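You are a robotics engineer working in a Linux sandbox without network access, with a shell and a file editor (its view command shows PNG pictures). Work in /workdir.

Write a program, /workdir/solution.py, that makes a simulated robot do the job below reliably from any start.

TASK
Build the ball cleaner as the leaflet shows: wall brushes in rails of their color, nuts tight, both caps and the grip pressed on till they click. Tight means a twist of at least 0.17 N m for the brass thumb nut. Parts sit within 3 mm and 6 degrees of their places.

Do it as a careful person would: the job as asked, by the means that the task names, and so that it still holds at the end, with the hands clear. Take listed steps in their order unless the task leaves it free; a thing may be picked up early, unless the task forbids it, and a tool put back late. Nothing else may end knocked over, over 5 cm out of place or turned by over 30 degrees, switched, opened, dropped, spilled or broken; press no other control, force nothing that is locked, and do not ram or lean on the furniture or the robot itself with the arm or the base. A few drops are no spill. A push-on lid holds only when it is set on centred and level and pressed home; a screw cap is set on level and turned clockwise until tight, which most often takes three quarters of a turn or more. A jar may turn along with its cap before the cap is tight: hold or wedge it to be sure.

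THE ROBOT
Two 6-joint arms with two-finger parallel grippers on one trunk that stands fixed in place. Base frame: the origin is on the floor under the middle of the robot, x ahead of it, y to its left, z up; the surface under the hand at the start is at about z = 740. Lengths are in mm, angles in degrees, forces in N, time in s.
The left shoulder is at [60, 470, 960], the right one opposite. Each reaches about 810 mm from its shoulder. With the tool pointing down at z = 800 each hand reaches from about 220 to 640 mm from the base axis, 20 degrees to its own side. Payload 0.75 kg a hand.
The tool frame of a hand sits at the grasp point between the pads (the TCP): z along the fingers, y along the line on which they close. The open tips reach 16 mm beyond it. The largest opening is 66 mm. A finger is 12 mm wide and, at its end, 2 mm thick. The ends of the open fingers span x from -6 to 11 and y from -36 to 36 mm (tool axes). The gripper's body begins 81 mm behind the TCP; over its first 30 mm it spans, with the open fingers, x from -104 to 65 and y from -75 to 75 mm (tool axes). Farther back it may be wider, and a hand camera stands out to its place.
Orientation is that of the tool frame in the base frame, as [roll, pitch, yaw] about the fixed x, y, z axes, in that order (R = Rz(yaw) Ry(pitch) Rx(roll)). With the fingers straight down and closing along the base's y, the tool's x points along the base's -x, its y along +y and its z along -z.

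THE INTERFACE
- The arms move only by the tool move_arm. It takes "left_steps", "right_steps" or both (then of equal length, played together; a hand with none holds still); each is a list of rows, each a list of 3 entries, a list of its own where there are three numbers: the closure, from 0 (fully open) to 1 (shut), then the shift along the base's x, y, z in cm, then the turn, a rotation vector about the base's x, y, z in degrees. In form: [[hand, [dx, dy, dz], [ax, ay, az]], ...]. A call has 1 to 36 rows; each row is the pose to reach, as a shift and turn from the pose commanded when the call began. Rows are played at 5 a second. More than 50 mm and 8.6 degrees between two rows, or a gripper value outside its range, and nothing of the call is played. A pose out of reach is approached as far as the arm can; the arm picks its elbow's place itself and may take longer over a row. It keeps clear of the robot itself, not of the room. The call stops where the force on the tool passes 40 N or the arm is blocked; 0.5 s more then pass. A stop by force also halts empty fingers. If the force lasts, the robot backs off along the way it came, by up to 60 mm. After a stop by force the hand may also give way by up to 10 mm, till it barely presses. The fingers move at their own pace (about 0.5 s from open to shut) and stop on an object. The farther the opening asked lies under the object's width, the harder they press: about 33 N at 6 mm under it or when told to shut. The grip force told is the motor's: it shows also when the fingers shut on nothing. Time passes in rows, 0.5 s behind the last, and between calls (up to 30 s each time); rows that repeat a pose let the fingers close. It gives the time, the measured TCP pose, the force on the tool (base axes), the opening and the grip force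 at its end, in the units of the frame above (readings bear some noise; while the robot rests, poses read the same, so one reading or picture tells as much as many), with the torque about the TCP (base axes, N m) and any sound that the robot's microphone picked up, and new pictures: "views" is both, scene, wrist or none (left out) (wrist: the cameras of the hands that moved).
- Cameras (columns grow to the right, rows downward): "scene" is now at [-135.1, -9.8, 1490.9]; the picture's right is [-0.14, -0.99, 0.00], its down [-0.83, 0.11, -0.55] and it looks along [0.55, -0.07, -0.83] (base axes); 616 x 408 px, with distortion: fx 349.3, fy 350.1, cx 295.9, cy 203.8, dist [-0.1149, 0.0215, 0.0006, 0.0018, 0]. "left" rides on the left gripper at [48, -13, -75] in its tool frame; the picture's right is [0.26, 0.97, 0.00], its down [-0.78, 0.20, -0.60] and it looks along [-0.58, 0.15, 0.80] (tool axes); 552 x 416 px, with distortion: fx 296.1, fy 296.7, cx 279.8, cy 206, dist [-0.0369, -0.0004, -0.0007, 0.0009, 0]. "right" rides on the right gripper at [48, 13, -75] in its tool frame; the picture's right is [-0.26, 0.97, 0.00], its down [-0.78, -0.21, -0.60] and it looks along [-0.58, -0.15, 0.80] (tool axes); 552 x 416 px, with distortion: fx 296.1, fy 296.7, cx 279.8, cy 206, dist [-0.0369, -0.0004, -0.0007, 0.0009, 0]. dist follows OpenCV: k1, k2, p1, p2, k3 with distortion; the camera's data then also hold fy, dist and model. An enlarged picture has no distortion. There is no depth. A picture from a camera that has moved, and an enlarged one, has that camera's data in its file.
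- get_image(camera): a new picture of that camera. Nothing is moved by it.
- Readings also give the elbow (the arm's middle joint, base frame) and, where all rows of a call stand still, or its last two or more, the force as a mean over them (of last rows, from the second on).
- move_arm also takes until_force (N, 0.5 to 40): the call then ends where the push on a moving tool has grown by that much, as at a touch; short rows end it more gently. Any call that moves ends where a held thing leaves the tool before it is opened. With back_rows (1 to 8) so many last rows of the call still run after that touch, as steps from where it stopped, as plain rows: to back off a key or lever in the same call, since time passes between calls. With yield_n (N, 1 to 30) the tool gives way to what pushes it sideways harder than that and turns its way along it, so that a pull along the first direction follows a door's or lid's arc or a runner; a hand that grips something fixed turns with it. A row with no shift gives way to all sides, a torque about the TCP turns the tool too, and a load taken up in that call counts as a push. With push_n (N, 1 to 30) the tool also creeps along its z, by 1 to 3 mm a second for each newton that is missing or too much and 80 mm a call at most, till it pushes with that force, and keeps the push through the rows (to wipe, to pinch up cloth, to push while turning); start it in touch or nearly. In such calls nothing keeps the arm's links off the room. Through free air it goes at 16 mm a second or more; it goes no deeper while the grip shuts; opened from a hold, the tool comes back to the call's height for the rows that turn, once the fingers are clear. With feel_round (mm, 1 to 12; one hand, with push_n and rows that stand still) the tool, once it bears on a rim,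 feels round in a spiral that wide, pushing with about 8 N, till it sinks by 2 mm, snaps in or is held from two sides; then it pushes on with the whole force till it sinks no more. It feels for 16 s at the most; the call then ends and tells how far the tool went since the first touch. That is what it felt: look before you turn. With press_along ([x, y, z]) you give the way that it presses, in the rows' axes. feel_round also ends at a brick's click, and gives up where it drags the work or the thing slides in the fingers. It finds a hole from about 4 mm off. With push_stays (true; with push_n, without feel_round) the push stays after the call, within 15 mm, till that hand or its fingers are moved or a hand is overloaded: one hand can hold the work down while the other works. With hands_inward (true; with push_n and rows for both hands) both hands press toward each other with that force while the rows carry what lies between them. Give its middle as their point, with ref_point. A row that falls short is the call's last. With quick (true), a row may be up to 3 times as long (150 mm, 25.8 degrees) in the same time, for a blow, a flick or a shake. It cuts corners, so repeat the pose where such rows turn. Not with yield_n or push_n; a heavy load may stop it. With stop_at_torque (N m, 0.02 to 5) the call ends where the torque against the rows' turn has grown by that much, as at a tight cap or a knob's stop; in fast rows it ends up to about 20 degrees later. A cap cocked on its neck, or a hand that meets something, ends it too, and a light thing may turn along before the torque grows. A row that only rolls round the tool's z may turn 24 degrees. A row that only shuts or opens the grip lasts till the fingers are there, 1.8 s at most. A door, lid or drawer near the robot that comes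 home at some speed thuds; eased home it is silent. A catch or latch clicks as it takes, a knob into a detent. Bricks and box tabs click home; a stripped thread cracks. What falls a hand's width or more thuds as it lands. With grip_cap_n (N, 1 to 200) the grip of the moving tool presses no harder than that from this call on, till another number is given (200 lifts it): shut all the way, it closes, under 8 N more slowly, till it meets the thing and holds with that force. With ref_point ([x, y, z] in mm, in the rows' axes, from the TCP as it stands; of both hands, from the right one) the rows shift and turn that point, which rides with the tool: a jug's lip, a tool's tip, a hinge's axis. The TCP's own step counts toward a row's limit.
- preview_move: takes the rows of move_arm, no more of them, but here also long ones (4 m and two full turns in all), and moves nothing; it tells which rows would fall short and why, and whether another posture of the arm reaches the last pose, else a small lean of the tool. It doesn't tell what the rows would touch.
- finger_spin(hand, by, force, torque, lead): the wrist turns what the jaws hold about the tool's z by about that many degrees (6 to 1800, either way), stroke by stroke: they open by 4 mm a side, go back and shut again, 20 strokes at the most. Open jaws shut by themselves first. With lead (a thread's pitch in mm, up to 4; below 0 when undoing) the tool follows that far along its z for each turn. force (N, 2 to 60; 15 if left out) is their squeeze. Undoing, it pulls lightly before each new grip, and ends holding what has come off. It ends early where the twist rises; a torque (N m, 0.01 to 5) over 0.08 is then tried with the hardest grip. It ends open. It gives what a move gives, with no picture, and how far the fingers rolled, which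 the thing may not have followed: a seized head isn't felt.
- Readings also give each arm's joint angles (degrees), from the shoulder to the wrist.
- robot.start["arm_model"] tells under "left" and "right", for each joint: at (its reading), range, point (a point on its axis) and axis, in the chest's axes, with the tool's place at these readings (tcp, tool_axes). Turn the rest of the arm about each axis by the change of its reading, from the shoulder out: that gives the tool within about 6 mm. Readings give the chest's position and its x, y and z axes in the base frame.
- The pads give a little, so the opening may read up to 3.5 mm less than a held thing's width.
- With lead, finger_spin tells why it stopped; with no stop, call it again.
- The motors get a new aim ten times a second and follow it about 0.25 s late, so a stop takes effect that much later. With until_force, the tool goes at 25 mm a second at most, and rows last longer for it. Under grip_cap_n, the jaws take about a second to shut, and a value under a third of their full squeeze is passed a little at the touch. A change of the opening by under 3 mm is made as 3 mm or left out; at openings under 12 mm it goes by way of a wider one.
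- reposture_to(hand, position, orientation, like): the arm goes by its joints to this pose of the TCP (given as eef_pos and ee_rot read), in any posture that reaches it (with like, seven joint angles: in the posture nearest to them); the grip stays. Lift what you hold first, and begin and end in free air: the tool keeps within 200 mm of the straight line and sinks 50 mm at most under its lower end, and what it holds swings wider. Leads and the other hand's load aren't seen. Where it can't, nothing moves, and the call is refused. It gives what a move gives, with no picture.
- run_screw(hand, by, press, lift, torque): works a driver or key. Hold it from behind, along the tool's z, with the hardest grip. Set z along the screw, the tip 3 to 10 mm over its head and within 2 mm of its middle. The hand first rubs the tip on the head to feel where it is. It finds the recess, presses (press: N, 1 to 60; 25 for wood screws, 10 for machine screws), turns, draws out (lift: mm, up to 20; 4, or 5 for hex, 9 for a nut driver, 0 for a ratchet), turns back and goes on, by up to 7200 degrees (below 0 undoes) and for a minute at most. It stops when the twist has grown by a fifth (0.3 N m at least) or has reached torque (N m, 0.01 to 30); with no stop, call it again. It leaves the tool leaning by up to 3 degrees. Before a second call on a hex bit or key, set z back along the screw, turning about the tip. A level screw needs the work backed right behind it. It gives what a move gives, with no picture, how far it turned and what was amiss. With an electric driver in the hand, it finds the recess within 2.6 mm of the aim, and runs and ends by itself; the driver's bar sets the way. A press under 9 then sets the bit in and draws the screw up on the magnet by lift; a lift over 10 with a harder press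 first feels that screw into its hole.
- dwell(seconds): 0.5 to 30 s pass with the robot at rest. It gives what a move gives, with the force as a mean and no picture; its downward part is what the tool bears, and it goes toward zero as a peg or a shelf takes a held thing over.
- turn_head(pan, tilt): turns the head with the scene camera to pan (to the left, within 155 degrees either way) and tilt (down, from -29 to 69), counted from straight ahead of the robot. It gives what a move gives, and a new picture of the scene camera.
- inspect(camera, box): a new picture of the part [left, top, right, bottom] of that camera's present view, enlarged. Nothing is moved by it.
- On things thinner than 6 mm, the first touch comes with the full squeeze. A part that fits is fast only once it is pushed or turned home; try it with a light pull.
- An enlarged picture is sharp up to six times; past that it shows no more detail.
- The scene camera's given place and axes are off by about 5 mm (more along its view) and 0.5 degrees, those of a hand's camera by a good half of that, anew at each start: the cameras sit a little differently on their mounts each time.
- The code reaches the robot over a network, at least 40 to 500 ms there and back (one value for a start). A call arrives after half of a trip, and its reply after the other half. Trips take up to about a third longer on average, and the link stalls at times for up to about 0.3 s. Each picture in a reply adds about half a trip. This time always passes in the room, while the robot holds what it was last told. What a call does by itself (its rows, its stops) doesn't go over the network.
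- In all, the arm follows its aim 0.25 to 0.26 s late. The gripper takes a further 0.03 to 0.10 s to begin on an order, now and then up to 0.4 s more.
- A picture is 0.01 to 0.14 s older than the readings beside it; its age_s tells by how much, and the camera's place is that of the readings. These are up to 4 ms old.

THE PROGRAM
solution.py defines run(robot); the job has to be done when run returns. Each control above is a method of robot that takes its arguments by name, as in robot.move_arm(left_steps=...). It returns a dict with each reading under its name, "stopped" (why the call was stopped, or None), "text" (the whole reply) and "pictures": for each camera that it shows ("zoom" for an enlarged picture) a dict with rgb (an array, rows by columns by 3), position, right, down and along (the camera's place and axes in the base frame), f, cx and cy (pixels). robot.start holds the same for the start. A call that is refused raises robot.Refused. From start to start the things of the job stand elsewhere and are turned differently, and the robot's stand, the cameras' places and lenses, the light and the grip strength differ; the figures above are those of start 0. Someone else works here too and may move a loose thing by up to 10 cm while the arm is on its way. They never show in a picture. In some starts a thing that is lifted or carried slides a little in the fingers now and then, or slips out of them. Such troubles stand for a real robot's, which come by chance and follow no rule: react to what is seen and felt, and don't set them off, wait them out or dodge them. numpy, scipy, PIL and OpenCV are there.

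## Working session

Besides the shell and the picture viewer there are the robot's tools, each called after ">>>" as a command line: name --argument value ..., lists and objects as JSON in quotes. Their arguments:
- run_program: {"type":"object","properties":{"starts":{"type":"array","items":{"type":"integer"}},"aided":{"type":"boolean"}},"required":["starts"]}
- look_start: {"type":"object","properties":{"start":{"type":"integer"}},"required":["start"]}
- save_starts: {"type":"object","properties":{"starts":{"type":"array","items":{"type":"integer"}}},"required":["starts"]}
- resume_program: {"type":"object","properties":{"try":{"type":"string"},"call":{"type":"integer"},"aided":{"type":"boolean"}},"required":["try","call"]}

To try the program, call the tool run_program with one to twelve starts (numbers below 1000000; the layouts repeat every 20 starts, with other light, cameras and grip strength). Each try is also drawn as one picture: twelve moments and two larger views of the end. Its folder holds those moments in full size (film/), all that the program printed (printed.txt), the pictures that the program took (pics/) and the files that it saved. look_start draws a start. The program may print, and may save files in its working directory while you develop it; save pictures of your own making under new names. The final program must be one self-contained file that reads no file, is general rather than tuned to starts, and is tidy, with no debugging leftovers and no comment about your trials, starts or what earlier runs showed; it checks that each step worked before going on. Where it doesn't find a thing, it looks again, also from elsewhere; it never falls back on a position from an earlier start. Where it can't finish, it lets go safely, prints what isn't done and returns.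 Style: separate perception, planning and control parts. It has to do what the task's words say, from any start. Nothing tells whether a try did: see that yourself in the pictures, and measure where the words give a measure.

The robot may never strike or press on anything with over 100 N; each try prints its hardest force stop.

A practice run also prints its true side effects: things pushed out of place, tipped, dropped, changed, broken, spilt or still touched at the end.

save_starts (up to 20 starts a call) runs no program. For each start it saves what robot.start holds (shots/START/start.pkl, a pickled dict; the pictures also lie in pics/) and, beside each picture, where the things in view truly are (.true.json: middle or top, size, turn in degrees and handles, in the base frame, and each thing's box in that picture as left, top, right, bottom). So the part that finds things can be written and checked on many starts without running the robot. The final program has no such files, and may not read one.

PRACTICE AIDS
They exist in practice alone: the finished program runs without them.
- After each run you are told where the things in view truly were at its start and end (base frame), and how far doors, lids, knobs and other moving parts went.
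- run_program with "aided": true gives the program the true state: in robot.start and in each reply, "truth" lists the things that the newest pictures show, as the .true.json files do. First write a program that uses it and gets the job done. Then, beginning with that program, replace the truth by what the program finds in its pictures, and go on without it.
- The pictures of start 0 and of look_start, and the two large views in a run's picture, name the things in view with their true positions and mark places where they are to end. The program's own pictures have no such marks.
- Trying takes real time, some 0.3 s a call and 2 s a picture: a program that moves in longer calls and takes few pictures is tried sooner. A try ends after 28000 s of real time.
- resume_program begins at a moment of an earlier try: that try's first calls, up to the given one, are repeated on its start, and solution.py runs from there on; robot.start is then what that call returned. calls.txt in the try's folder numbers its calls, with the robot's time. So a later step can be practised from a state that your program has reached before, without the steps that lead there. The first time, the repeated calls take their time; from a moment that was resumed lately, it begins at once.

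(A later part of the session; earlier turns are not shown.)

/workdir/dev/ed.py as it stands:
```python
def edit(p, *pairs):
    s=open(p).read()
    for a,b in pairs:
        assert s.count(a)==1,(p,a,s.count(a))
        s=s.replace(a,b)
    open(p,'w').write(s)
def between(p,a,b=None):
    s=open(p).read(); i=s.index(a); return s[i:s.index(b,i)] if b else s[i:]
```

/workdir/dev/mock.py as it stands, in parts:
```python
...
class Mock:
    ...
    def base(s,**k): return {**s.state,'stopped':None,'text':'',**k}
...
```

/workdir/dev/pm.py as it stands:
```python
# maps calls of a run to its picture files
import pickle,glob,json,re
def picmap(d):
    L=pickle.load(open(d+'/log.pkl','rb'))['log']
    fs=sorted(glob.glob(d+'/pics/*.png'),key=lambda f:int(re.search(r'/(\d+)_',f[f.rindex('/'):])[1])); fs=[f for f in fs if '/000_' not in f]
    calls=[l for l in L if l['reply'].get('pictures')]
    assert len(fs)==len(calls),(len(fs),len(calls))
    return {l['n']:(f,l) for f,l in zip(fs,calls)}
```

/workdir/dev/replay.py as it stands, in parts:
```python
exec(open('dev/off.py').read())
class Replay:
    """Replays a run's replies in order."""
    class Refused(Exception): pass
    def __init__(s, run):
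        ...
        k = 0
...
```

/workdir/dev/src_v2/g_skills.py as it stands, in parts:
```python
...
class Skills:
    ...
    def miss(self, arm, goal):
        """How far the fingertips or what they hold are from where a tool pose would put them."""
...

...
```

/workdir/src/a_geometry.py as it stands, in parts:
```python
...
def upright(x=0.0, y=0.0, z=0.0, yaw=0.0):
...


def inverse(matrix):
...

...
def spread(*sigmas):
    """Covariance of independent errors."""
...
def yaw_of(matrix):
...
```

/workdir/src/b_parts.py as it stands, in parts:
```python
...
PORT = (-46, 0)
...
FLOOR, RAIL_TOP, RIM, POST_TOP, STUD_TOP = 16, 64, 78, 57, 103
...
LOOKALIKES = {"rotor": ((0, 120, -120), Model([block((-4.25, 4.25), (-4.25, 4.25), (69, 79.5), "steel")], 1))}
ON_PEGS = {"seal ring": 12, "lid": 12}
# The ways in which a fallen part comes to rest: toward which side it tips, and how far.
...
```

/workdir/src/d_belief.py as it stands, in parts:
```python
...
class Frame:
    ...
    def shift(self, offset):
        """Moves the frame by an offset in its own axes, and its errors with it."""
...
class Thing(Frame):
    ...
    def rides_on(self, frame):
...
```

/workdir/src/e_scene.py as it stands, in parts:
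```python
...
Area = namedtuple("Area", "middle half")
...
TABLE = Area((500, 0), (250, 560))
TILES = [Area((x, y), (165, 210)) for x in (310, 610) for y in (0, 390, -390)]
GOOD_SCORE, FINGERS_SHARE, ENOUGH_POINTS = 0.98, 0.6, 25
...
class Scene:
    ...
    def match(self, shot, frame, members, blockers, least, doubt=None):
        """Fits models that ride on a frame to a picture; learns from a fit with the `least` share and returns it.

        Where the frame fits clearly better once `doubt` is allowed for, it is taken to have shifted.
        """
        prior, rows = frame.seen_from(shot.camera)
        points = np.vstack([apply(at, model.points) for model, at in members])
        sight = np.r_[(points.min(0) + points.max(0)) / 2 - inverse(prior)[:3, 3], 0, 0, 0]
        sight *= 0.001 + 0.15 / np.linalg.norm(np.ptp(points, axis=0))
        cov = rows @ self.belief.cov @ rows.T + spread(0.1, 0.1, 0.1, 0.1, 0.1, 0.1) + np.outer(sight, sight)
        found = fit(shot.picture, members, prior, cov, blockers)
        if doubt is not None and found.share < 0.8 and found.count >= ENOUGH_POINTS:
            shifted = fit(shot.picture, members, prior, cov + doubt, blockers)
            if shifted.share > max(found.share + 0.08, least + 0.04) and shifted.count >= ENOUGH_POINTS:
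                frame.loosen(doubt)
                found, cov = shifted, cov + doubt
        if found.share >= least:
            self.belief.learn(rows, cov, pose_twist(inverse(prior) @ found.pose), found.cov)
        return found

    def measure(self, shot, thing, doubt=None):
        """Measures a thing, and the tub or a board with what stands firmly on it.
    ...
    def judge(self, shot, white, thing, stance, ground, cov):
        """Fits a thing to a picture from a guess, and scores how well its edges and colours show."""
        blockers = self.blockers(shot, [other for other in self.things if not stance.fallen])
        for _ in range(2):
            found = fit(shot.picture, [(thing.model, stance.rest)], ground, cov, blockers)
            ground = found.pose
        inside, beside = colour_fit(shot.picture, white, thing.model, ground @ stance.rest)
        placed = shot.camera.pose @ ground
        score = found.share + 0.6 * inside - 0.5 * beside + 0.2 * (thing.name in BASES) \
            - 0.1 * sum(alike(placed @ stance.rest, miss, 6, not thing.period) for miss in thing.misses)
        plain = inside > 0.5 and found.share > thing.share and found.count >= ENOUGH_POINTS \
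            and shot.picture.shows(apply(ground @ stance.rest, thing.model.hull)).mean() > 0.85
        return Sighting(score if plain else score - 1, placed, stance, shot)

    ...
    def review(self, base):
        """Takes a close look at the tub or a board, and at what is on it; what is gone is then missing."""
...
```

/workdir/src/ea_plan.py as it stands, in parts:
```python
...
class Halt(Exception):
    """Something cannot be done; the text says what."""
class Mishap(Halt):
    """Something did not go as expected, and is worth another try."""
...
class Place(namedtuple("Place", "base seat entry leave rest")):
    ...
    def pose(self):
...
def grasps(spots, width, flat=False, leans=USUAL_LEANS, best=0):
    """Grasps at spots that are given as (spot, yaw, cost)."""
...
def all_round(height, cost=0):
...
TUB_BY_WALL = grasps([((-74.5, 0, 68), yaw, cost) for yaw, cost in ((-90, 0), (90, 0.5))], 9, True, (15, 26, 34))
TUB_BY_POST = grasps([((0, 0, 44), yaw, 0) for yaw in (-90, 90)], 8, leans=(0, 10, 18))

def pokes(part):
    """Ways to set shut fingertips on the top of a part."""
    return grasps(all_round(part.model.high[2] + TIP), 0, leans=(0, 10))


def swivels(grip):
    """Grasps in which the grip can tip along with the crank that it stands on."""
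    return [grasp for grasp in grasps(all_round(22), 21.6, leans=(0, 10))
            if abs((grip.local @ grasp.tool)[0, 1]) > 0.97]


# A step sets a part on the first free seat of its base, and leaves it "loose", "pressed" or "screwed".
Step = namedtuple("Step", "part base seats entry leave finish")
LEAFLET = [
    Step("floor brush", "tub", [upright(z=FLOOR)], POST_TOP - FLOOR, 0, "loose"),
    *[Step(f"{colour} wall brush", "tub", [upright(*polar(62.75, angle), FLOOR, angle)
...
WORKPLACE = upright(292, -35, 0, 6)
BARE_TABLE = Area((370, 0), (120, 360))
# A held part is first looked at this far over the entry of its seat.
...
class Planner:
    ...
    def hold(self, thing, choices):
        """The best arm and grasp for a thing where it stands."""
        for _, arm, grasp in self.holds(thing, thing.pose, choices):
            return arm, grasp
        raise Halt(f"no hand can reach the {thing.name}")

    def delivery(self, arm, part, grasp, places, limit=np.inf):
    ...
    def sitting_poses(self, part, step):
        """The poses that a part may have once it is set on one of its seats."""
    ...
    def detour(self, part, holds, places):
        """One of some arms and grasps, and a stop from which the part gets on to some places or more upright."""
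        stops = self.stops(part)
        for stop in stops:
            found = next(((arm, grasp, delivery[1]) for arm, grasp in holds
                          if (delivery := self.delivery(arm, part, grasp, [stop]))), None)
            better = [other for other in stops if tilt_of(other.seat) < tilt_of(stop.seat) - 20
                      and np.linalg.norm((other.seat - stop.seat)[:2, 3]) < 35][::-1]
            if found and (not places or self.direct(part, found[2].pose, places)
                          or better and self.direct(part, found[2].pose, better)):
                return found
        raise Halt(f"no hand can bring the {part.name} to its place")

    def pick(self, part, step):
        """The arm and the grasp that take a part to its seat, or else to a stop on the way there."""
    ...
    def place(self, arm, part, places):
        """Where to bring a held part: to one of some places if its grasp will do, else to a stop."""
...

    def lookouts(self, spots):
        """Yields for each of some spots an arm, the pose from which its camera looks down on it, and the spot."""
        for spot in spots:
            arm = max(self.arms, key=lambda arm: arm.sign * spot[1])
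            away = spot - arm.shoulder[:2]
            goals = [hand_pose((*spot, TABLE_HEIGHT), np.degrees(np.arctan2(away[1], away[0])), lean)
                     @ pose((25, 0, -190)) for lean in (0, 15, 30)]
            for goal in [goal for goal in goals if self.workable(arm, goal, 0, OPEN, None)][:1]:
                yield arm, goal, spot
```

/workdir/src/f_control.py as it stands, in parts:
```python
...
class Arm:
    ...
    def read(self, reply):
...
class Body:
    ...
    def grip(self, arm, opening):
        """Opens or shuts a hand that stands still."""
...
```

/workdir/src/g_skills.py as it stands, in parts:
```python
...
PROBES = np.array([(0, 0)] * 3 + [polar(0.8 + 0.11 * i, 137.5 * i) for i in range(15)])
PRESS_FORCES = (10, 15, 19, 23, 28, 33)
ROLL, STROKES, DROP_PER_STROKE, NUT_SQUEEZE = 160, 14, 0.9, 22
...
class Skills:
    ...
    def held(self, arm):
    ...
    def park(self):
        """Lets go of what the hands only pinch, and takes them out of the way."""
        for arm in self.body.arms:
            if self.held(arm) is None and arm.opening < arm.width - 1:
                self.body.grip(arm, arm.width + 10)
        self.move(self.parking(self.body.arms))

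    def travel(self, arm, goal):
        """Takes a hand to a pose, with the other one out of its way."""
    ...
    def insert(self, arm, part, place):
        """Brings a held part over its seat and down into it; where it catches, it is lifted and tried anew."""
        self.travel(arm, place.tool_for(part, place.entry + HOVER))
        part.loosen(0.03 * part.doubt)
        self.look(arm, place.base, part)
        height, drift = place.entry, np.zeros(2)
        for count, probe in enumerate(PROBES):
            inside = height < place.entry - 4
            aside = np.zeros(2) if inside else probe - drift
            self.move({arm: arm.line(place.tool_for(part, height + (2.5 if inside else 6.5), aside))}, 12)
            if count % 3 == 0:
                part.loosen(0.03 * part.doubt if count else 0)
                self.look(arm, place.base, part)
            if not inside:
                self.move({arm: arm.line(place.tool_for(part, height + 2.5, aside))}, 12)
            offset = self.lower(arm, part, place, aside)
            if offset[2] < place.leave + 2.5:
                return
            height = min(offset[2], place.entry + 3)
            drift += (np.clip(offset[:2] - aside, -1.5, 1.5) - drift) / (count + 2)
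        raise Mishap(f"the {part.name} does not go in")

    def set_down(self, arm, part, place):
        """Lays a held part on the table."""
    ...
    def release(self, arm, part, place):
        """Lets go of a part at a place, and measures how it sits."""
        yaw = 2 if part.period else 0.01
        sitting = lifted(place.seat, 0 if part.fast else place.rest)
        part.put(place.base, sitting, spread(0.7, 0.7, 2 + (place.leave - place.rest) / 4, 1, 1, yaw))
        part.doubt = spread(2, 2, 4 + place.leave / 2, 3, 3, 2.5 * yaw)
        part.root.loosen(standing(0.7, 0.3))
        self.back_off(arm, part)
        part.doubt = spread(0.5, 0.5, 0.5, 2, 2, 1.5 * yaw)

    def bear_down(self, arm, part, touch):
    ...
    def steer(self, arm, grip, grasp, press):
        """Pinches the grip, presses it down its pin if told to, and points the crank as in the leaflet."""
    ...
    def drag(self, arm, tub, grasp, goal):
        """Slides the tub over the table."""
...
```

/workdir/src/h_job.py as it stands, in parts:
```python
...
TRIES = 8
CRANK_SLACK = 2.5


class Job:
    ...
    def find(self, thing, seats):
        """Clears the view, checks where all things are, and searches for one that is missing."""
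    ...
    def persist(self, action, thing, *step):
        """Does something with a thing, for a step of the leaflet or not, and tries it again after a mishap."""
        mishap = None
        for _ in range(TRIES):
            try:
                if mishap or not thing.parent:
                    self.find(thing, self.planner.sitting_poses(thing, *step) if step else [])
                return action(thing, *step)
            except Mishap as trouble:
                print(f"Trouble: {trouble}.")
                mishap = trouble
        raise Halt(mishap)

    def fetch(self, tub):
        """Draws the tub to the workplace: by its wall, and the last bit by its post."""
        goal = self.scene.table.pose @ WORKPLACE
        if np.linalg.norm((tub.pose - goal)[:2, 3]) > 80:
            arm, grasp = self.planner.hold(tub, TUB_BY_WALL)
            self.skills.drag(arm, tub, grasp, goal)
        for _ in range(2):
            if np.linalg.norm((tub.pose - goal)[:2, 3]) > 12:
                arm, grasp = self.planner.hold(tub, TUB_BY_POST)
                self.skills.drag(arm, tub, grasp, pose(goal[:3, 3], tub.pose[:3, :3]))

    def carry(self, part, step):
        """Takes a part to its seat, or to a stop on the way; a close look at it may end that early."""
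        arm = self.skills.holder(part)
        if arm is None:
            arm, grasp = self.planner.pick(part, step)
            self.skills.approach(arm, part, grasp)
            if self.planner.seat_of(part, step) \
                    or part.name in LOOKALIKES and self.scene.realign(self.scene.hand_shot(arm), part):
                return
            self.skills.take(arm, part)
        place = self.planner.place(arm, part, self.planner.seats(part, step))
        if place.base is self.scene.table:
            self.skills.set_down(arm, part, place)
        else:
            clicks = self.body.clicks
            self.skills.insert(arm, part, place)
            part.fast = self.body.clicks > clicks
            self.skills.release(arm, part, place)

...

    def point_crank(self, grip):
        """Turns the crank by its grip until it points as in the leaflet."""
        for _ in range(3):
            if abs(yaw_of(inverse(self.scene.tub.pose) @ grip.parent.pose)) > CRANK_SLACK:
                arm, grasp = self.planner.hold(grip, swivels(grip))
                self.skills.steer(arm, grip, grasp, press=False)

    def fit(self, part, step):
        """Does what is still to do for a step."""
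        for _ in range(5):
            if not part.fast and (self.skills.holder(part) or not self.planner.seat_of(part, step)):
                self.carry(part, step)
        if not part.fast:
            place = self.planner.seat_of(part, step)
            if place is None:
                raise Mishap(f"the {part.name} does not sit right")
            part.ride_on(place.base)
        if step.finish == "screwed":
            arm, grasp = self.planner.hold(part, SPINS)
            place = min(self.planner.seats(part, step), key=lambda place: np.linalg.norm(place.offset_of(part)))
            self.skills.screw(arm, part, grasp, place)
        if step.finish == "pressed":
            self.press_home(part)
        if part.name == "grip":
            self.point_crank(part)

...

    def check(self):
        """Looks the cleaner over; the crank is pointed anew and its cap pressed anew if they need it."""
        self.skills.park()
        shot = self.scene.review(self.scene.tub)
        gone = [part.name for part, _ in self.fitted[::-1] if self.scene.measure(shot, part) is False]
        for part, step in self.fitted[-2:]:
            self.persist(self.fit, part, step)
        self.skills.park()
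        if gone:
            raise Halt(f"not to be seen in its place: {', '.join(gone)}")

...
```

```bash
cd /workdir; cat dev/harness.py dev/common.py dev/y2.py; cat dev/ed.py; ls dev runs | head -120
```

```text
# ---- development harness ----
import pickle, os, sys, time as _time, json, traceback
np.set_printoptions(precision=2, suppress=True, linewidth=170)
LOG = []
CAP = [1e9]
class TimeUp(Exception): pass
class Recorder:
    def __init__(s, robot):
        s._r = robot; s.start = robot.start; s.Refused = robot.Refused; s.n = 0; s.time = robot.start.get('time'); s.truth = robot.start.get('truth')
    def __getattr__(s, name):
        def f(**kw):
            if s.time > CAP[0]: raise TimeUp()
            r = getattr(s._r, name)(**kw); s.n += 1; s.time = r.get('time', s.time); s.truth = r.get('truth', s.truth)
            LOG.append(dict(n=s.n, name=name, args=kw, reply={k: ({c: {a: b for a, b in p.items() if a != 'rgb'} for c, p in v.items()} if k == 'pictures' else v) for k, v in r.items()}))
            extra = [l for l in r['text'].splitlines() if not l.startswith(('time', 'left_', 'right_', 'chest', 'head', 'left joints', 'right joints', 'stops so far'))]
            if name not in ('inspect', 'get_image', 'turn_head') and (extra or r['stopped']): say('   >>', name, r['stopped'], '||', ' | '.join(extra)[:700])
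            return r
        return f
REC = None
_out = []
def say(*a):
    _out.append(f"[{REC.n} {REC.time}] " + ' '.join(str(x) for x in a))
def overlay(pic, members, T, bl, col, im=None, scale=2):
    if im is None: im = cv2.resize(np.ascontiguousarray(pic.rgb[:, :, ::-1]), None, fx=scale, fy=scale, interpolation=cv2.INTER_CUBIC)
    o = Outline(pic, members, T, bl, limit=1500)
    if len(o):
        for u, v in pic.project(apply(T, o.points)):
            cv2.circle(im, (int(((u + .5) * scale - .5) * 4), int(((v + .5) * scale - .5) * 4)), 4, col, -1, cv2.LINE_AA, 2)
    return im
_match = Scene.match
_ims = {}
FITS = []
def match(self, shot, frame, members, blockers, least, doubt=None):
    t0 = _time.process_time()
    prior = frame.seen_from(shot.camera)[0]
    f = _match(self, shot, frame, members, blockers, least, doubt)
    name = getattr(frame, 'name', 'fingers'); cam = 'scene' if shot.camera is self.head else [a.side for a in self.body.arms if a.camera is shot.camera][0]
    tw = pose_twist(inverse(prior) @ f.pose)
    say(f"  fit {cam} {name}{'+' if len(members) > 1 else ''} share {f.share:.2f} n {f.count} twist {tw.round(1)} {_time.process_time() - t0:.1f}s", '' if f.share >= least else 'REJECTED')
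    key = f"{REC.n:03d}_{cam}"
    im = overlay(shot.picture, members, f.pose, blockers, ((255, 0, 255) if len(members) > 1 else (0, 255, 255)) if f.share >= least else (0, 0, 255), _ims.get(key))
    _ims.clear(); _ims[key] = im
    cv2.imwrite(f"o_{key}.jpg", im, [cv2.IMWRITE_JPEG_QUALITY, 88])
    FITS.append(dict(n=REC.n, cam=cam, name=name, pose=f.pose, cov=f.cov, share=f.share, joints={a.side: a.joints for a in self.body.arms}, aim={a.side: a.aim for a in self.body.arms}, width={a.side: a.width for a in self.body.arms}, world=frame.pose, campose=shot.camera.pose, group=len(members)))
    return f
Scene.match = match
def truth_pose(t):
    yaw = t['yaw'] + 90; c = np.array(t['centre'], float); n = t['name']
    name = {'ball cleaner tub': 'tub', 'round floor brush': 'floor brush', 'paddle rotor': 'rotor', 'teal bushing': 'bushing', 'ball cleaner lid': 'lid', 'crank arm': 'crank', 'brass thumb nut': 'nut', 'green port cap': 'port cap', 'black shaft cap': 'shaft cap', 'red crank grip': 'grip'}.get(n, n)
    if 'grip' in n: name = 'grip'
    if name not in KINDS: return None, None
    m = KINDS[name].model; mid = (m.low + m.high) / 2
    if name == 'rotor': mid = np.array([-10.2, 0, 44])
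    T = upright(0, 0, 0, yaw); T[:3, 3] = c - apply(T, mid)
    return name, T
def dev_run(robot, main):
    global REC
    REC = Recorder(robot)
    try: main(REC)
    except TimeUp: say('TIME UP')
    except BaseException as e:
        say('EXC', traceback.format_exc()[-1500:]); print(traceback.format_exc()[-600:])
    finally:
        pickle.dump(dict(log=LOG, fits=FITS, start={k: v for k, v in robot.start.items() if k != 'pictures'}), open('log.pkl', 'wb'))
        open('say.txt', 'w').write('\n'.join(_out) + '\n')
_follow = Body.follow
def follow(self, ways, speed, free=True):
    r = _follow(self, ways, speed, free)
    for a, w in ways.items():
        say(f"move {a.side[0]} by {(a.tool_at(w[-1]) - a.tool_at(w[0]))[:3,3].round(1)} off {(a.tool.pose - a.tool_at(w[-1]))[:3,3].round(1)} Fz {a.force[2]} w {a.width}" + ('' if free else ' C'))
    return r
Body.follow = follow
_grip = Body.grip
def grip(self, a, opening):
    _grip(self, a, opening); say('grip', a.side, a.opening, '->', a.width, a.squeeze, a.force)
Body.grip = grip
_strain = Body.strain
def strain(self, a, aim):
    r = _strain(self, a, aim); say('  strain', a.tool.pose[:3, 3].round(1), 'F', a.force, 'T', a.torque, 'w', a.width, 'clicks', self.clicks); return r
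Body.strain = strain
_roll = Body.roll
def roll(self, a, angle, *b, **k):
    r = _roll(self, a, angle, *b, **k); say('  ROLL to', round(angle, 1), 'STOP' if r else '', 'J7', a.joints[5].round(1), 'aim', a.aim[5].round(1), 'pos', a.tool.pose[:3, 3].round(1), 'F', a.force, 'T', a.torque, 'w', a.width, a.squeeze); return r
Body.roll = roll
def truths():
    out = []
    for t in REC.truth or []:
        n, T = truth_pose(t)
        if n: out.append((n, T, t))
    return out
def say_truth(scene, *names):
    T = truths(); tub = [p for n, p, _ in T if n == 'tub']
    for n, p, t in T:
        if n in names:
            q = inverse(tub[0]) @ p if tub and n != 'tub' else p
            if n == 'tub' or not tub or np.linalg.norm(q[:2, 3]) < 130: say('   TRUTH', n, q[:3, 3].round(1), round(yaw_of(q), 1), {k: v for k, v in t.items() if k not in ('name', 'centre', 'yaw', 'box', 'camera', 'size')})
_lower = Skills.lower
def lower(self, arm, part, place, aside=(0, 0)):
    say('  before lower', pose_twist(inverse(place.pose) @ part.pose).round(1), 'aside', np.round(aside, 1))
    h = _lower(self, arm, part, place, aside)
    say('  LOWERED', part.name, h.round(1), pose_twist(inverse(place.pose) @ part.pose)[3:].round(1), 'F', arm.force)
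    return h
Skills.lower = lower
_approach = Skills.approach
def approach(self, arm, part, grasp):
    t = part.pose @ grasp.tool
    say('===== APPROACH', part.name, arm.side, grasp.frame[:3, 3].round(), 'yaw', round(yaw_of(grasp.frame)), 'lean', round(180 - tilt_of(grasp.tool)), 'tilt', round(180 - tilt_of(t)), 'w', grasp.width, 'at', part.pose[:3, 3].round())
    _approach(self, arm, part, grasp)
Skills.approach = approach
_take = Skills.take
def take(self, arm, part):
    _take(self, arm, part); say('  in hand', pose_twist(part.grasp.tool @ part.local).round(1))
Skills.take = take
_release = Skills.release
def release(self, arm, part, place):
    try: _release(self, arm, part, place)
    finally:
        say('  RELEASED', part.name, pose_twist(inverse(place.pose) @ part.pose).round(1)); say_truth(self.scene, part.name, 'rotor' if place.base is not part.root else '')
Skills.release = release
_steer = Skills.steer
def steer(self, arm, grip, grasp, press):
    crank = grip.parent
    try: _steer(self, arm, grip, grasp, press)
    finally:
        say('  STEERED', press, 'clicks', self.body.clicks, 'crank', pose_twist(inverse(self.scene.tub.pose) @ crank.pose).round(1), 'grip', pose_twist(grip.local).round(1)); say_truth(self.scene, 'rotor', 'crank', 'grip')
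Skills.steer = steer
_screw = Skills.screw
def screw(self, arm, nut, grasp, place):
    try: _screw(self, arm, nut, grasp, place)
    finally: say('  SCREWED', place.offset_of(nut).round(1)); say_truth(self.scene, 'nut', 'tub', 'lid')
_wrench = Skills.wrench
def wrench(self, arm, nut):
    r = _wrench(self, arm, nut); say('  WRENCHED', round(r, 2)); say_truth(self.scene, 'nut'); return r
Skills.wrench = wrench
Skills.screw = screw
_drag = Skills.drag
def drag(self, arm, tub, grasp, goal):
    _drag(self, arm, tub, grasp, goal); say('  DRAGGED', tub.pose[:3, 3].round(1), round(yaw_of(tub.pose), 1)); say_truth(self.scene, 'tub')
Skills.drag = drag
_survey = Scene.survey
def survey(self):
    t0 = _time.process_time(); _survey(self)
    say('SURVEY', f'{_time.process_time() - t0:.0f}s', 'missing', [t.name for t in self.missing], '; '.join(f"{t.name} {t.pose[:3, 3].round()} {yaw_of(t.pose):.0f}" for t in self.things if not t.rides_on(self.tub)))
Scene.survey = survey
_accept = Scene.accept
def accept(self, thing, sightings):
    top = sorted(sightings, key=lambda s: -s.score)[:4]
    say('  SIGHT', thing.name, ' | '.join(f"{s.score:.2f} {s.ground[:3, 3].round()} y{yaw_of(s.ground):.0f} t{tilt_of(s.stance.rest):.0f}" for s in top))
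    return _accept(self, thing, sightings)
Scene.accept = accept
_realign = Scene.realign
def realign(self, shot, thing):
    r = _realign(self, shot, thing); say('  REALIGN', r); return r
Scene.realign = realign
_mishap = Halt.__init__
def mishap(self, *a):
    _mishap(self, *a); say('MISHAP' if isinstance(self, Mishap) else 'HALT', *a)
Halt.__init__ = mishap
def layout(robot):
    d = [np.abs(np.array(pickle.load(open(f'/workdir/shots/{i}/start.pkl', 'rb'))['left_eef_pos']) - robot.start['left_eef_pos']).sum() for i in range(20)]
    return int(np.argmin(d))
def steps(*names):
    return [next(s for s in LEAFLET if s.part == n) for n in names]
def finish(job):
    job.skills.park(); tub = job.scene.tub; job.scene.measure(job.scene.zoom(np.vstack([tub.corners, tub.corners + 50 * UP])), tub); say_truth(job.scene, *KIT)
final_run = run
def run(robot): dev_run(robot, main)
DROPS = {}
_insert0 = Skills.insert
def insert0(self, arm, part, place):
    if DROPS.get(part.name):
        share = DROPS[part.name].pop(0)
        self.move(self.parking([o for o in self.body.arms if o is not arm]))
        aims = arm.leading(arm.paced(self.route(arm, place.tool_for(part, place.entry + HOVER)), 32)); n = max(1, int(share * len(aims)))
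        rows = arm.rows(aims[:n + 2])
        for r in rows[n - 1:]: r[0] = float(max(0, 1 - (part.grasp.width + 8) / 66))
        self.body.call('move_arm', **{f'{arm.side}_steps': rows}); arm.lose_aim(); self.body.grip(arm, 0)
        say('DEV DROP', part.name, 'from', part.pose[:3, 3].round()); part.lose()
        raise Mishap(f'the {part.name} was let go')
    _insert0(self, arm, part, place)
Skills.insert = insert0
_hunt = Scene.hunt
def hunt(self, thing, shot, area, hints):
    t0 = _time.process_time(); r = _hunt(self, thing, shot, area, hints)
    say('  HUNT', thing.name, np.round(area.middle), r, thing.pose[:3, 3].round(1), 'tilt', round(tilt_of(thing.pose)), f'{_time.process_time() - t0:.0f}s')
    for n, p, t in truths():
        if n == thing.name and np.linalg.norm(p[:2, 3] - area.middle) < 220: say('    TRUE', {k: v for k, v in t.items() if k not in ('box', 'camera')})
    return r
Scene.hunt = hunt
_set_down = Skills.set_down
def set_down(self, arm, part, place):
    say('  SET DOWN', part.name, place.pose[:3, 3].round(), 'tilt', round(tilt_of(place.pose))); _set_down(self, arm, part, place)
Skills.set_down = set_down
JOBS = []
_job = Job.__init__
def job_init(self, robot): _job(self, robot); JOBS.append(self)
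Job.__init__ = job_init
_do = Job.do
def do(self, step):
    say('######## STEP', step.part); _do(self, step)
Job.do = do
def main(robot):
    CAP[0] = 1300
    final_run(robot)
    print('time', robot.time); finish(JOBS[0])
def edit(p, *pairs):
    s=open(p).read()
    for a,b in pairs:
        assert s.count(a)==1,(p,a,s.count(a))
        s=s.replace(a,b)
    open(p,'w').write(s)
def between(p,a,b=None):
    s=open(p).read(); i=s.index(a); return s[i:s.index(b,i)] if b else s[i:]
dev:
base.py
c1.py
c2.py
common.py
crop.py
d1.py
d2.py
d3.py
d4.py
d5.py
d6.py
dims.json
dims.py
dims_L.json
dims_R.json
dims_tub.json
e1.py
e2.py
e3.py
e4.py
ed.py
fing.py
h1.py
harness.py
j1.py
j2.py
k1.py
k10.py
k11.py
k12.py
k2.py
k3.py
k4.py
k5.py
k6.py
k7.py
k8.py
k9.py
m1.py
m2.py
m3.py
m4.py
m5.py
m6.py
m7.py
m8.py
m9.py
mock.py
mont.py
n1.py
n2.py
n3.py
n4.py
n5.py
n6.py
off.py
p1.py
p2.py
p3.py
plot.py
pm.py
replay.py
s1.py
s2.py
s3.py
s4.py
s5.py
s6.py
s7.py
s8.py
s9.py
src_v1
src_v2
t1.py
util.py
x1.py
x2.py
x3.py
x4.py
x5.py
x6.py
x7.py
x8.py
x9.py
y1.py
y2.py
z1.py
z2.py

runs:
002_start0
003_start0
004_start0
005_start0
006_start0
006_start1
007_start0
007_start1
007_start2
007_start3
007_start4
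007_start5
007_start6
007_start7
008_start0
008_start2
009_start0
009_start2
010_start0
010_start1
010_start2
010_start3
010_start4
010_start5
010_start6
010_start7
011_start0
011_start1
011_start2
```

```bash
cd /workdir; rm -rf dev/src_v3; cp -r src dev/src_v3; cat > /tmp/e.py <<'EOF'
exec(open('dev/ed.py').read())
edit('src/e_scene.py',
 ('TILES = [Area((x, y), (165, 210)) for x in (310, 610) for y in (0, 390, -390)]',
  'TILES = [Area((x, y), (148, 210)) for x in (292, 578) for y in (0, 390, -390)]'),
 ('''            if shifted.share > max(found.share + 0.08, least + 0.04) and shifted.count >= ENOUGH_POINTS:
''','''            better = found.share + max(0.08, 8 / found.count)
            if shifted.share > max(better, least + 0.04) and shifted.count >= ENOUGH_POINTS:
'''),
 ('''        placed = shot.camera.pose @ ground
        score =''','''        if thing.name in MIRRORING:
            inside = max(inside, min(0.85, 2 * inside))
        placed = shot.camera.pose @ ground
        score ='''))
edit('src/b_parts.py',
 ('''ON_PEGS = {''','''# Bare steel mirrors what lies round it, so only some of it shows its own colour.
MIRRORING = ("crank",)
ON_PEGS = {'''))
edit('src/ea_plan.py',
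 (between('src/ea_plan.py','    return [grasp for grasp in grasps(all_round(22), 21.6','\n\n\n# A step'),
  '''    return grasps([((0, 0, 22), side + off - yaw_of(grip.local), abs(off) / 5)
                   for side in (-90, 90) for off in (0, -20, 20)], 21.6, leans=(0, 10))'''),
 ('''

def pokes(part):''','''TUB_BY_PORT = grasps([((*PORT, RIM + 18), yaw, 0) for yaw in range(0, 360, 30)], 49)
TUB_BY_CAP = grasps([((*PORT, RIM + 23), yaw, 0) for yaw in range(0, 360, 30)], 58)


def pokes(part):'''),
 ('''        raise Halt(f"no hand can reach the {thing.name}")
''','''        raise Mishap(f"no hand can reach the {thing.name}")

    def handles(self, distance):
        """The grasps by which the tub, with what is on it by now, is drawn over a distance."""
        riders = [thing.name for thing in self.scene.things if thing.rides_on(self.scene.tub)]
        if "lid" in riders:
            return TUB_BY_CAP if "port cap" in riders else TUB_BY_PORT
        return TUB_BY_WALL if riders or distance > FAR else TUB_BY_POST
'''),
 ('''BARE_TABLE =''','''FAR = 80
BARE_TABLE ='''),
 ('''        raise Halt(f"no hand can bring the {part.name} to its place")
''','''        if part.parent not in [arm.tool for arm in self.arms]:
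            part.miss()
        raise Mishap(f"no hand can bring the {part.name} to its place")
'''))
edit('src/g_skills.py',
 ('''PRESS_FORCES =''','''# The crank's square is also tried at these turns.
PROBE_TURNS = np.diff([0, 0, 0, 0, 5, -5, 0, 10, -10, 5, -5, 0, 15, -15, 0, 20, -20, 10, 0])
CRANK_PLAY = spread(0.3, 0.3, 0.5, 2, 0.3, 3)
PRESS_FORCES ='''),
 ('''        for count, probe in enumerate(PROBES):
            inside = height < place.entry - 4
''','''        for count, probe in enumerate(PROBES):
            if part.name == "crank":
                place.base.shift(upright(yaw=PROBE_TURNS[count]))
            inside = height < place.entry - 4
'''),
 ('''        part.doubt = spread(0.5, 0.5, 0.5, 2, 2, 1.5 * yaw)
''','''        play = min(2, 100 / part.size)
        part.doubt = CRANK_PLAY if part.name == "crank" else spread(0.5, 0.5, 0.5, play, play, min(play, yaw))
'''))
edit('src/h_job.py',
 (between('src/h_job.py','    def fetch(self, tub):','    def carry('),
  '''    def empty_hands(self):
        """Sets down on the table what the hands hold."""
        for arm in self.body.arms:
            part = self.skills.held(arm)
            if part is not None:
                self.skills.set_down(arm, part, self.planner.place(arm, part, []))

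    def fetch(self, tub, slack=12):
        """Draws the tub to the workplace if it is farther from there than `slack`; a long pull also turns it."""
        goal = self.scene.table.pose @ WORKPLACE
        for _ in range(3):
            distance = np.linalg.norm((tub.pose - goal)[:2, 3])
            if tub.parent and distance > slack:
                self.empty_hands()
                arm, grasp = self.planner.hold(tub, self.planner.handles(distance))
                self.skills.drag(arm, tub, grasp, goal if distance > FAR else pose(goal[:3, 3], tub.pose[:3, :3]))

'''),
 (between('src/h_job.py','    def point_crank(self, grip):','    def fit('),
  '''    def point_crank(self, grip):
        """Turns the crank by its grip until it points as in the leaflet; once it is capped, only if it must."""
        capped = any(step.part == "shaft cap" for _, step in self.fitted)
        for slack in CRANK_SLACKS[2 * capped:]:
            if self.planner.crank_error(grip.parent) > slack:
                arm, grasp = self.planner.hold(grip, swivels(grip))
                self.skills.steer(arm, grip, grasp, press=False)
        if self.planner.crank_error(grip.parent) > CRANK_LIMIT:
            raise Mishap("the crank does not point as in the leaflet")

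'''),
 ('CRANK_SLACK = 2.5\n','CRANK_SLACKS, CRANK_LIMIT = (2, 2.5, 3.5, 3.5), 4.5\n# The tub may wander this far from the workplace before it is drawn back.\nTUB_SLACK = 40\n'),
 ('''        """Does what is still to do for a step."""
''','''        """Does what is still to do for a step."""
        self.fetch(self.scene.tub, TUB_SLACK)
'''),
 (between('src/h_job.py','    def check(self):','        if gone:'),
  '''    def check(self):
        """Points the crank anew and presses its cap anew if they need it, and looks the cleaner over."""
        for part, step in self.fitted[-2:]:
            self.persist(self.fit, part, step)
        self.skills.park()
        shot = self.scene.review(self.scene.tub)
        gone = [part.name for part, _ in self.fitted[::-1] if self.scene.measure(shot, part) is False]
'''),
 ('''                for arm in self.body.arms:
                    part = self.skills.held(arm)
                    if part is not None:
                        self.skills.set_down(arm, part, self.planner.place(arm, part, []))
                self.skills.park()
''','''                self.empty_hands()
                self.skills.park()
'''))
edit('src/ea_plan.py',
 ('''    def lookouts(''','''    def crank_error(self, crank):
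        """By how much the crank points off its way in the leaflet."""
        return abs(yaw_of(inverse(self.scene.tub.pose) @ crank.pose))

    def lookouts('''))
EOF
python3 /tmp/e.py && sed -i 's/CAP\[0\] = 1300/CAP[0] = 1700/' dev/y2.py && ./build.sh dev/y2.py && cat dev/mock.py | head -80; grep -h "DRAGGED" runs/021_start*/say.txt | head -40
```

```text
"""A kinematic stand-in to shake out plain errors: python3 dev/mock.py [script]"""
exec(open('dev/off.py').read())
START=pickle.load(open('shots/0/start.pkl','rb'))
tiny=np.eye(6)*1e-2
class Mock:
    class Refused(Exception): pass
    def __init__(s):
        s.start=START; s.state={k:v for k,v in START.items() if k!='pictures'}; s.state['time']=0.; s.job=None; s.strokes=0; s.snap=False
        s.cmd={}; s.joints={}
    def base(s,**k): return {**s.state,'stopped':None,'text':'',**k}
    def move_arm(s,left_steps=None,right_steps=None,**k):
        job=s.job; stopped=None; heard=None
        for arm,rows in ((job.body.left,left_steps),(job.body.right,right_steps)):
            if not rows: continue
            assert len(rows)<=36
            sd=arm.side; T0=s.cmd.get(sd,arm.reading); J=s.joints.get(sd,arm.joints); prev=T0
            for c,d,r in rows:
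                T=pose(T0[:3,3]+10*np.array(d),turn(r)@T0[:3,:3]); tw=pose_twist(inverse(prev)@T)
                if np.linalg.norm(tw[:3])>50 or (np.linalg.norm(tw[3:])>8.6 and not (np.linalg.norm(tw[3:5])<1 and abs(tw[5])<=24)): raise s.Refused(f'step {tw}')
                prev=T; J=arm.chain.solve(T,J)
            s.cmd[sd]=T; s.joints[sd]=J
            s.state[sd+'_eef_pos']=T[:3,3].tolist(); s.state[sd+'_ee_rot']=Rotation.from_matrix(T[:3,:3]).as_euler('xyz',True).tolist()
            s.state[sd+'_joint angles']=np.insert(J,2,0).tolist(); w=(1-c)*66
            near=[t for t in job.scene.things if t.grasp and t.grasp.width and (t.parent is arm.tool or np.linalg.norm(((t.pose@t.grasp.tool)-T)[:3,3])<25)]
            s.state[sd+'_grip_width']=max([w]+[t.grasp.width-1.3 for t in near]); s.state['time']+=0.2*len(rows)+0.9
        if 'stop_at_torque' in k:
            s.strokes+=1
            if s.strokes>=7: stopped='torque'; s.strokes=0
        for sd in ('left','right'): s.state[sd+'_torque']=[0,0,0.4 if not s.strokes else 0.1]
        if s.snap: heard='snap'; s.snap=False
        return s.base(stopped=stopped,heard=heard)
    def turn_head(s,**k): return s.base(pictures={'scene':START['pictures']['scene']})
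    def inspect(s,**k): return dict(pictures={'zoom':START['pictures']['scene']},text='',stopped=None)
    def get_image(s,camera): return dict(pictures={camera:START['pictures'][camera]},text='',stopped=None)
Arm.BAND=Arm.BAND*0+0.011; Arm.SAG=Arm.SAG*0; Arm.STIFFNESS=Arm.STIFFNESS*10; Arm.READ_STIFFNESS=Arm.READ_STIFFNESS*100
Scene.measure=lambda *a,**k: True
Scene.calibrate=lambda *a: True
Scene.realign=lambda *a: 0
def survey(sc):
    for n,T in LAY+RAY+[('tub',upright(530,10,740,3))]:
        t=next((t for t in sc.kit if t.name==n and not t.parent and not t.grasp),None)
        if t and not hasattr(sc,'once'): t.put(sc.table,inverse(sc.table.pose)@T,tiny); t.doubt=tiny
    sc.once=1
Scene.survey=survey
def hunt(sc,thing,*a):
    thing.put(sc.table,upright(380,200 if thing.pose[1,3]>0 else -250,0,30)@rests(thing.name)[-1],tiny); return True
Scene.hunt=hunt
_bd=Skills.bear_down
def bd(self,*a): M.snap=True; _bd(self,*a)
Skills.bear_down=bd
M=Mock(); _init=Job.__init__
def init(self,robot): _init(self,robot); M.job=self
Job.__init__=init
os.makedirs('/tmp/mock',exist_ok=True)
if sys.argv[1:]:
    for f in ['dev/harness.py','dev/common.py',sys.argv[1]]: exec(compile(open(f).read(),f,'exec'))
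    layout=lambda robot:int(sys.argv[2]); os.chdir('/tmp/mock')
t0=time.time(); run(M); print('robot time',round(M.state['time']),'cpu',round(time.time()-t0))
[21 57.4]   DRAGGED [346.9 -12.4 739.5] 10.6
[37 89.1]   DRAGGED [283.9 -33.  739.3] 4.5
[19 54.6]   DRAGGED [348.1 -11.6 740.3] 8.8
[36 86.0]   DRAGGED [292.4 -38.4 740.1] 0.9
[21 54.6]   DRAGGED [350.8 -12.3 739.4] 11.4
[35 80.3]   DRAGGED [283.6 -33.4 739.3] 4.4
[19 54.0]   DRAGGED [320.4 -45.1 740.1] 1.5
[34 73.5]   DRAGGED [292.9 -37.7 740. ] 2.4
[20 52.4]   DRAGGED [349.9 -12.6 739.7] 9.7
[37 80.6]   DRAGGED [287.6 -38.2 739.6] 4.9
[20 50.0]   DRAGGED [346.7 -11.7 740.2] 11.2
[37 79.7]   DRAGGED [292.3 -39.6 740.2] 5.6
[19 53.9]   DRAGGED [349.3 -13.  739.5] 10.1
[36 85.3]   DRAGGED [295.8 -38.8 739.3] 7.0
[23 54.2]   DRAGGED [346.9 -15.7 739.5] 9.3
[40 81.9]   DRAGGED [294.9 -38.8 739.9] 3.7
[18 51.6]   DRAGGED [338.4 -17.2 739.7] 9.9
[33 78.4]   DRAGGED [281.  -32.6 739.5] 3.5
[20 54.6]   DRAGGED [336.8 -16.9 739.3] 11.6
[37 84.9]   DRAGGED [288.8 -37.5 739.6] 6.2
[18 50.8]   DRAGGED [349.4 -12.1 739.8] 11.2
[35 80.6]   DRAGGED [303.5 -43.5 740. ] 4.3
[49 98.4]   DRAGGED [294.9 -34.  739.9] 5.2
[22 52.8]   DRAGGED [343.  -12.3 740. ] 10.3
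[41 83.2]   DRAGGED [286.6 -34.9 740.1] 4.2
```

```bash
cd /workdir; cat > /tmp/e.py <<'EOF'
exec(open('dev/ed.py').read())
edit('src/ea_plan.py',
 ('''        if part.parent not in [arm.tool for arm in self.arms]:
            part.miss()
''',''))
edit('src/h_job.py',
 ('''        self.fetch(self.scene.tub, TUB_SLACK)
''',''),
 ('''                    self.find(thing, self.planner.sitting_poses(thing, *step) if step else [])
''','''                    self.find(thing, self.planner.sitting_poses(thing, *step) if step else [])
                    self.fetch(self.scene.tub, TUB_SLACK)
'''),
 ('''            arm, grasp = self.planner.pick(part, step)
''','''            try:
                arm, grasp = self.planner.pick(part, step)
            except Mishap:
                part.miss()
                raise
'''))
EOF
python3 /tmp/e.py && ./build.sh dev/y2.py && (timeout 500 python3 dev/mock.py dev/y2.py 0 | tail -5); cat dev/h1.py; grep -n "HUNT\|MISHAP\|HALT\|TRUE" runs/021_start11/say.txt | cut -c1-260 | head -60
```

```text
The ball cleaner is built.
time 825.6999999999996
robot time 826 cpu 9
# replays the hunts of a run offline: python3 dev/h1.py RUN_DIR [name]
import sys,glob,json,re,types
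exec(''.join(open(f).read() for f in sorted(glob.glob('/workdir/src/*.py'))))
exec(open('/workdir/dev/pm.py').read())
from PIL import Image
np.set_printoptions(precision=2,suppress=True,linewidth=170)
def load(d):
    D=pickle.load(open(d+'/log.pkl','rb')); M=picmap(d); return D,M
def picture(M,n):
    f,l=M[n]; data=dict(list(l['reply']['pictures'].values())[0]); data['rgb']=np.array(Image.open(f).convert('RGB')); return Picture(data)
def scene_at(D,M,n,lost):
    start=dict(D['start']); start['pictures']={s:dict(json.load(open(glob.glob(M[min(M)][0].rsplit('/',1)[0]+f'/000_{s}.json')[0])),rgb=np.zeros((416,552,3),np.uint8)) for s in('left','right')}
    robot=types.SimpleNamespace(start=start); job=Job(robot); sc=job.scene
    reply=[l['reply'] for l in D['log'] if l['n']<=n and 'left_eef_pos' in l['reply']][-1]
    for a in job.body.arms: a.read(reply)
    fits=[f for f in D['fits'] if f['n']<=n and f['share']>0.45]
    head=[f for f in fits if f['cam']=='scene'][-1]['campose']
    nh=max(l['n'] for l in D['log'] if l['n']<=n and l['name']=='turn_head')
    sc.overview=picture(M,nh); sc.neck.put(None,head,np.eye(6)*.01); sc.white=table_colour(Shot(sc.overview,sc.head))
    for t in sc.kit:
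        if t.name==lost: continue
        for f in fits[::-1]:
            if f['name']==t.name and not any(o.parent and o.name==t.name and (np.linalg.norm((o.pose-f['world'])[:3,3])<(40 if t.name!='board' else 200)) for o in sc.kit):
                t.put(sc.table,inverse(sc.table.pose)@f['world'],np.eye(6)); break
    return job
if __name__=='__main__':
    d=sys.argv[1]; name=sys.argv[2]; D,M=load(d)
    _cf=colour_fit; _fit=fit; info={}
    for arg in sys.argv[3:]:
        n,x,y=map(int,arg.split(','))
        job=scene_at(D,M,n,name); sc=job.scene; thing=[t for t in sc.kit if t.name==name][0]
        l=M[n][1]; cam=sc.head
        if l['name']=='get_image':
            arm=[a for a in job.body.arms if a.side==l['args']['camera']][0]; cam=arm.camera
            cp=[f for f in D['fits'] if f['n']==n][-1]['campose']; cam.local=inverse(arm.tool.pose)@cp
        shot=Shot(picture(M,n),cam)
        stances=[laid_out(thing)]+[Stance(r,FALLEN_SLACK,True) for r in rests(name)]
        white=sc.white if cam is sc.head else table_colour(shot)
        for s in sc.sightings(shot,thing,Area(np.array([x,y]),(15,15) if cam is sc.head else (110,110)),stances)[:3]:
            g=inverse(cam.pose)@s.ground; i,b=colour_fit(shot.picture,white,thing.model,g@s.stance.rest)
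            f=fit(shot.picture,[(thing.model,s.stance.rest)],g,np.eye(6)*.01,sc.blockers(shot))
            print(n,f'{s.score:.2f} share {f.share:.2f} n {f.count} in {i:.2f} beside {b:.2f}',s.ground[:3,3].round(),round(yaw_of(s.ground)),round(tilt_of(s.stance.rest)))
859:[545 898.9] MISHAP the crank slipped out of the fingers
869:[554 904.0]   HUNT crank [ 462. -253.] True [ 470.8 -252.9  750.1] tilt 15 12s
870:[554 904.0]     TRUE {'name': 'crank arm', 'centre': [473.0, -281.0, 769.0], 'size': [83.0, 24.0, 36.0], 'yaw': -92.0, 'tilt': 17, 'foot_top_z': [748.0, 790.0]}
887:[565 933.1] MISHAP the crank slipped out of the fingers
896:[574 938.2]   HUNT crank [ 471. -252.] False [ 471.4 -251.7  851.2] tilt 14 10s
897:[574 938.2]     TRUE {'name': 'crank arm', 'centre': [491.0, -275.0, 759.0], 'size': [83.0, 24.0, 36.0], 'yaw': -107.0, 'tilt': 90, 'foot_top_z': [746.0, 773.0]}
899:[578 938.2]   HUNT crank [310   0] False [ 471.4 -251.7  851.2] tilt 14 12s
901:[582 938.2]   HUNT crank [310 390] False [ 471.4 -251.7  851.2] tilt 14 13s
903:[586 938.2]   HUNT crank [ 310 -390] False [ 471.4 -251.7  851.2] tilt 14 9s
905:[590 938.2]   HUNT crank [610   0] False [ 471.4 -251.7  851.2] tilt 14 14s
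907:[594 938.2]   HUNT crank [610 390] False [ 471.4 -251.7  851.2] tilt 14 13s
909:[598 938.2]   HUNT crank [ 610 -390] False [ 471.4 -251.7  851.2] tilt 14 13s
910:[598 938.2]     TRUE {'name': 'crank arm', 'centre': [491.0, -275.0, 759.0], 'size': [83.0, 24.0, 36.0], 'yaw': -107.0, 'tilt': 90, 'foot_top_z': [746.0, 773.0]}
916:[600 1033.4]   HUNT crank [ 471. -252.] False [ 471.4 -251.7  851.2] tilt 14 3s
917:[600 1033.4]     TRUE {'name': 'crank arm', 'centre': [491.0, -275.0, 759.0], 'size': [83.0, 24.0, 36.0], 'yaw': -107.0, 'tilt': 90, 'foot_top_z': [746.0, 773.0]}
923:[602 1039.6]   HUNT crank [294. -34.] False [ 471.4 -251.7  851.2] tilt 14 3s
929:[604 1045.1]   HUNT crank [434. -34.] False [ 471.4 -251.7  851.2] tilt 14 3s
936:[606 1053.4]   HUNT crank [294. 106.] False [ 471.4 -251.7  851.2] tilt 14 3s
943:[608 1061.1]   HUNT crank [ 294. -174.] False [ 471.4 -251.7  851.2] tilt 14 3s
944:[608 1061.1]     TRUE {'name': 'crank arm', 'centre': [491.0, -275.0, 759.0], 'size': [83.0, 24.0, 36.0], 'yaw': -107.0, 'tilt': 90, 'foot_top_z': [746.0, 773.0]}
950:[610 1067.8]   HUNT crank [ 566. -287.] False [ 471.4 -251.7  851.2] tilt 14 2s
951:[610 1067.8]     TRUE {'name': 'crank arm', 'centre': [491.0, -275.0, 759.0], 'size': [83.0, 24.0, 36.0], 'yaw': -107.0, 'tilt': 90, 'foot_top_z': [746.0, 773.0]}
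958:[612 1073.0]   HUNT crank [549. 314.] False [ 471.4 -251.7  851.2] tilt 14 2s
967:[621 1079.3]   HUNT crank [ 471. -252.] False [ 471.4 -251.7  851.2] tilt 14 11s
968:[621 1079.3]     TRUE {'name': 'crank arm', 'centre': [491.0, -275.0, 759.0], 'size': [83.0, 24.0, 36.0], 'yaw': -107.0, 'tilt': 90, 'foot_top_z': [746.0, 773.0]}
970:[625 1079.3]   HUNT crank [310   0] False [ 471.4 -251.7  851.2] tilt 14 12s
972:[629 1079.3]   HUNT crank [310 390] False [ 471.4 -251.7  851.2] tilt 14 12s
974:[633 1079.3]   HUNT crank [ 310 -390] False [ 471.4 -251.7  851.2] tilt 14 11s
976:[637 1079.3]   HUNT crank [610   0] False [ 471.4 -251.7  851.2] tilt 14 13s
978:[641 1079.3]   HUNT crank [610 390] False [ 471.4 -251.7  851.2] tilt 14 13s
981:[645 1079.3]   HUNT crank [ 610 -390] True [ 807.6 -177.1  750.4] tilt 95 13s
982:[645 1079.3]     TRUE {'name': 'crank arm', 'centre': [491.0, -275.0, 759.0], 'size': [83.0, 24.0, 36.0], 'yaw': -107.0, 'tilt': 90, 'foot_top_z': [746.0, 773.0]}
983:[645 1079.3] HALT no hand can bring the crank to its place
```

```bash
cd /workdir; (python3 dev/h1.py runs/021_start11 crank 572,491,-275 600,471,-252 610,566,-287 608,294,-174 642,610,-390 2>&1 | tail -20) ; (timeout 550 python3 dev/s9.py 2>&1 | tail -25)
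```

```text
572 1.18 share 0.79 n 196 in 0.35 beside 0.06 [ 490. -274.  747.] -16 90
572 1.03 share 0.64 n 214 in 0.38 beside 0.11 [ 467. -268.  747.] -15 90
572 1.03 share 0.64 n 215 in 0.38 beside 0.12 [ 467. -268.  747.] -16 90
600 0.07 share 0.51 n 93 in 0.77 beside 0.32 [ 435. -344.  747.] -178 90
600 -0.13 share 0.55 n 69 in 0.74 beside 0.37 [ 436. -368.  748.] 2 90
600 -0.28 share 0.47 n 92 in 0.63 beside 0.49 [ 417. -340.  741.] 179 0
608 0.90 share 0.45 n 131 in 0.68 beside 0.49 [185. -82. 737.] -175 90
608 0.69 share 0.36 n 105 in 0.91 beside 0.68 [ 188. -114.  740.] 5 90
608 -0.26 share 0.42 n 180 in 0.76 beside 0.46 [ 215. -109.  748.] 6 90
```

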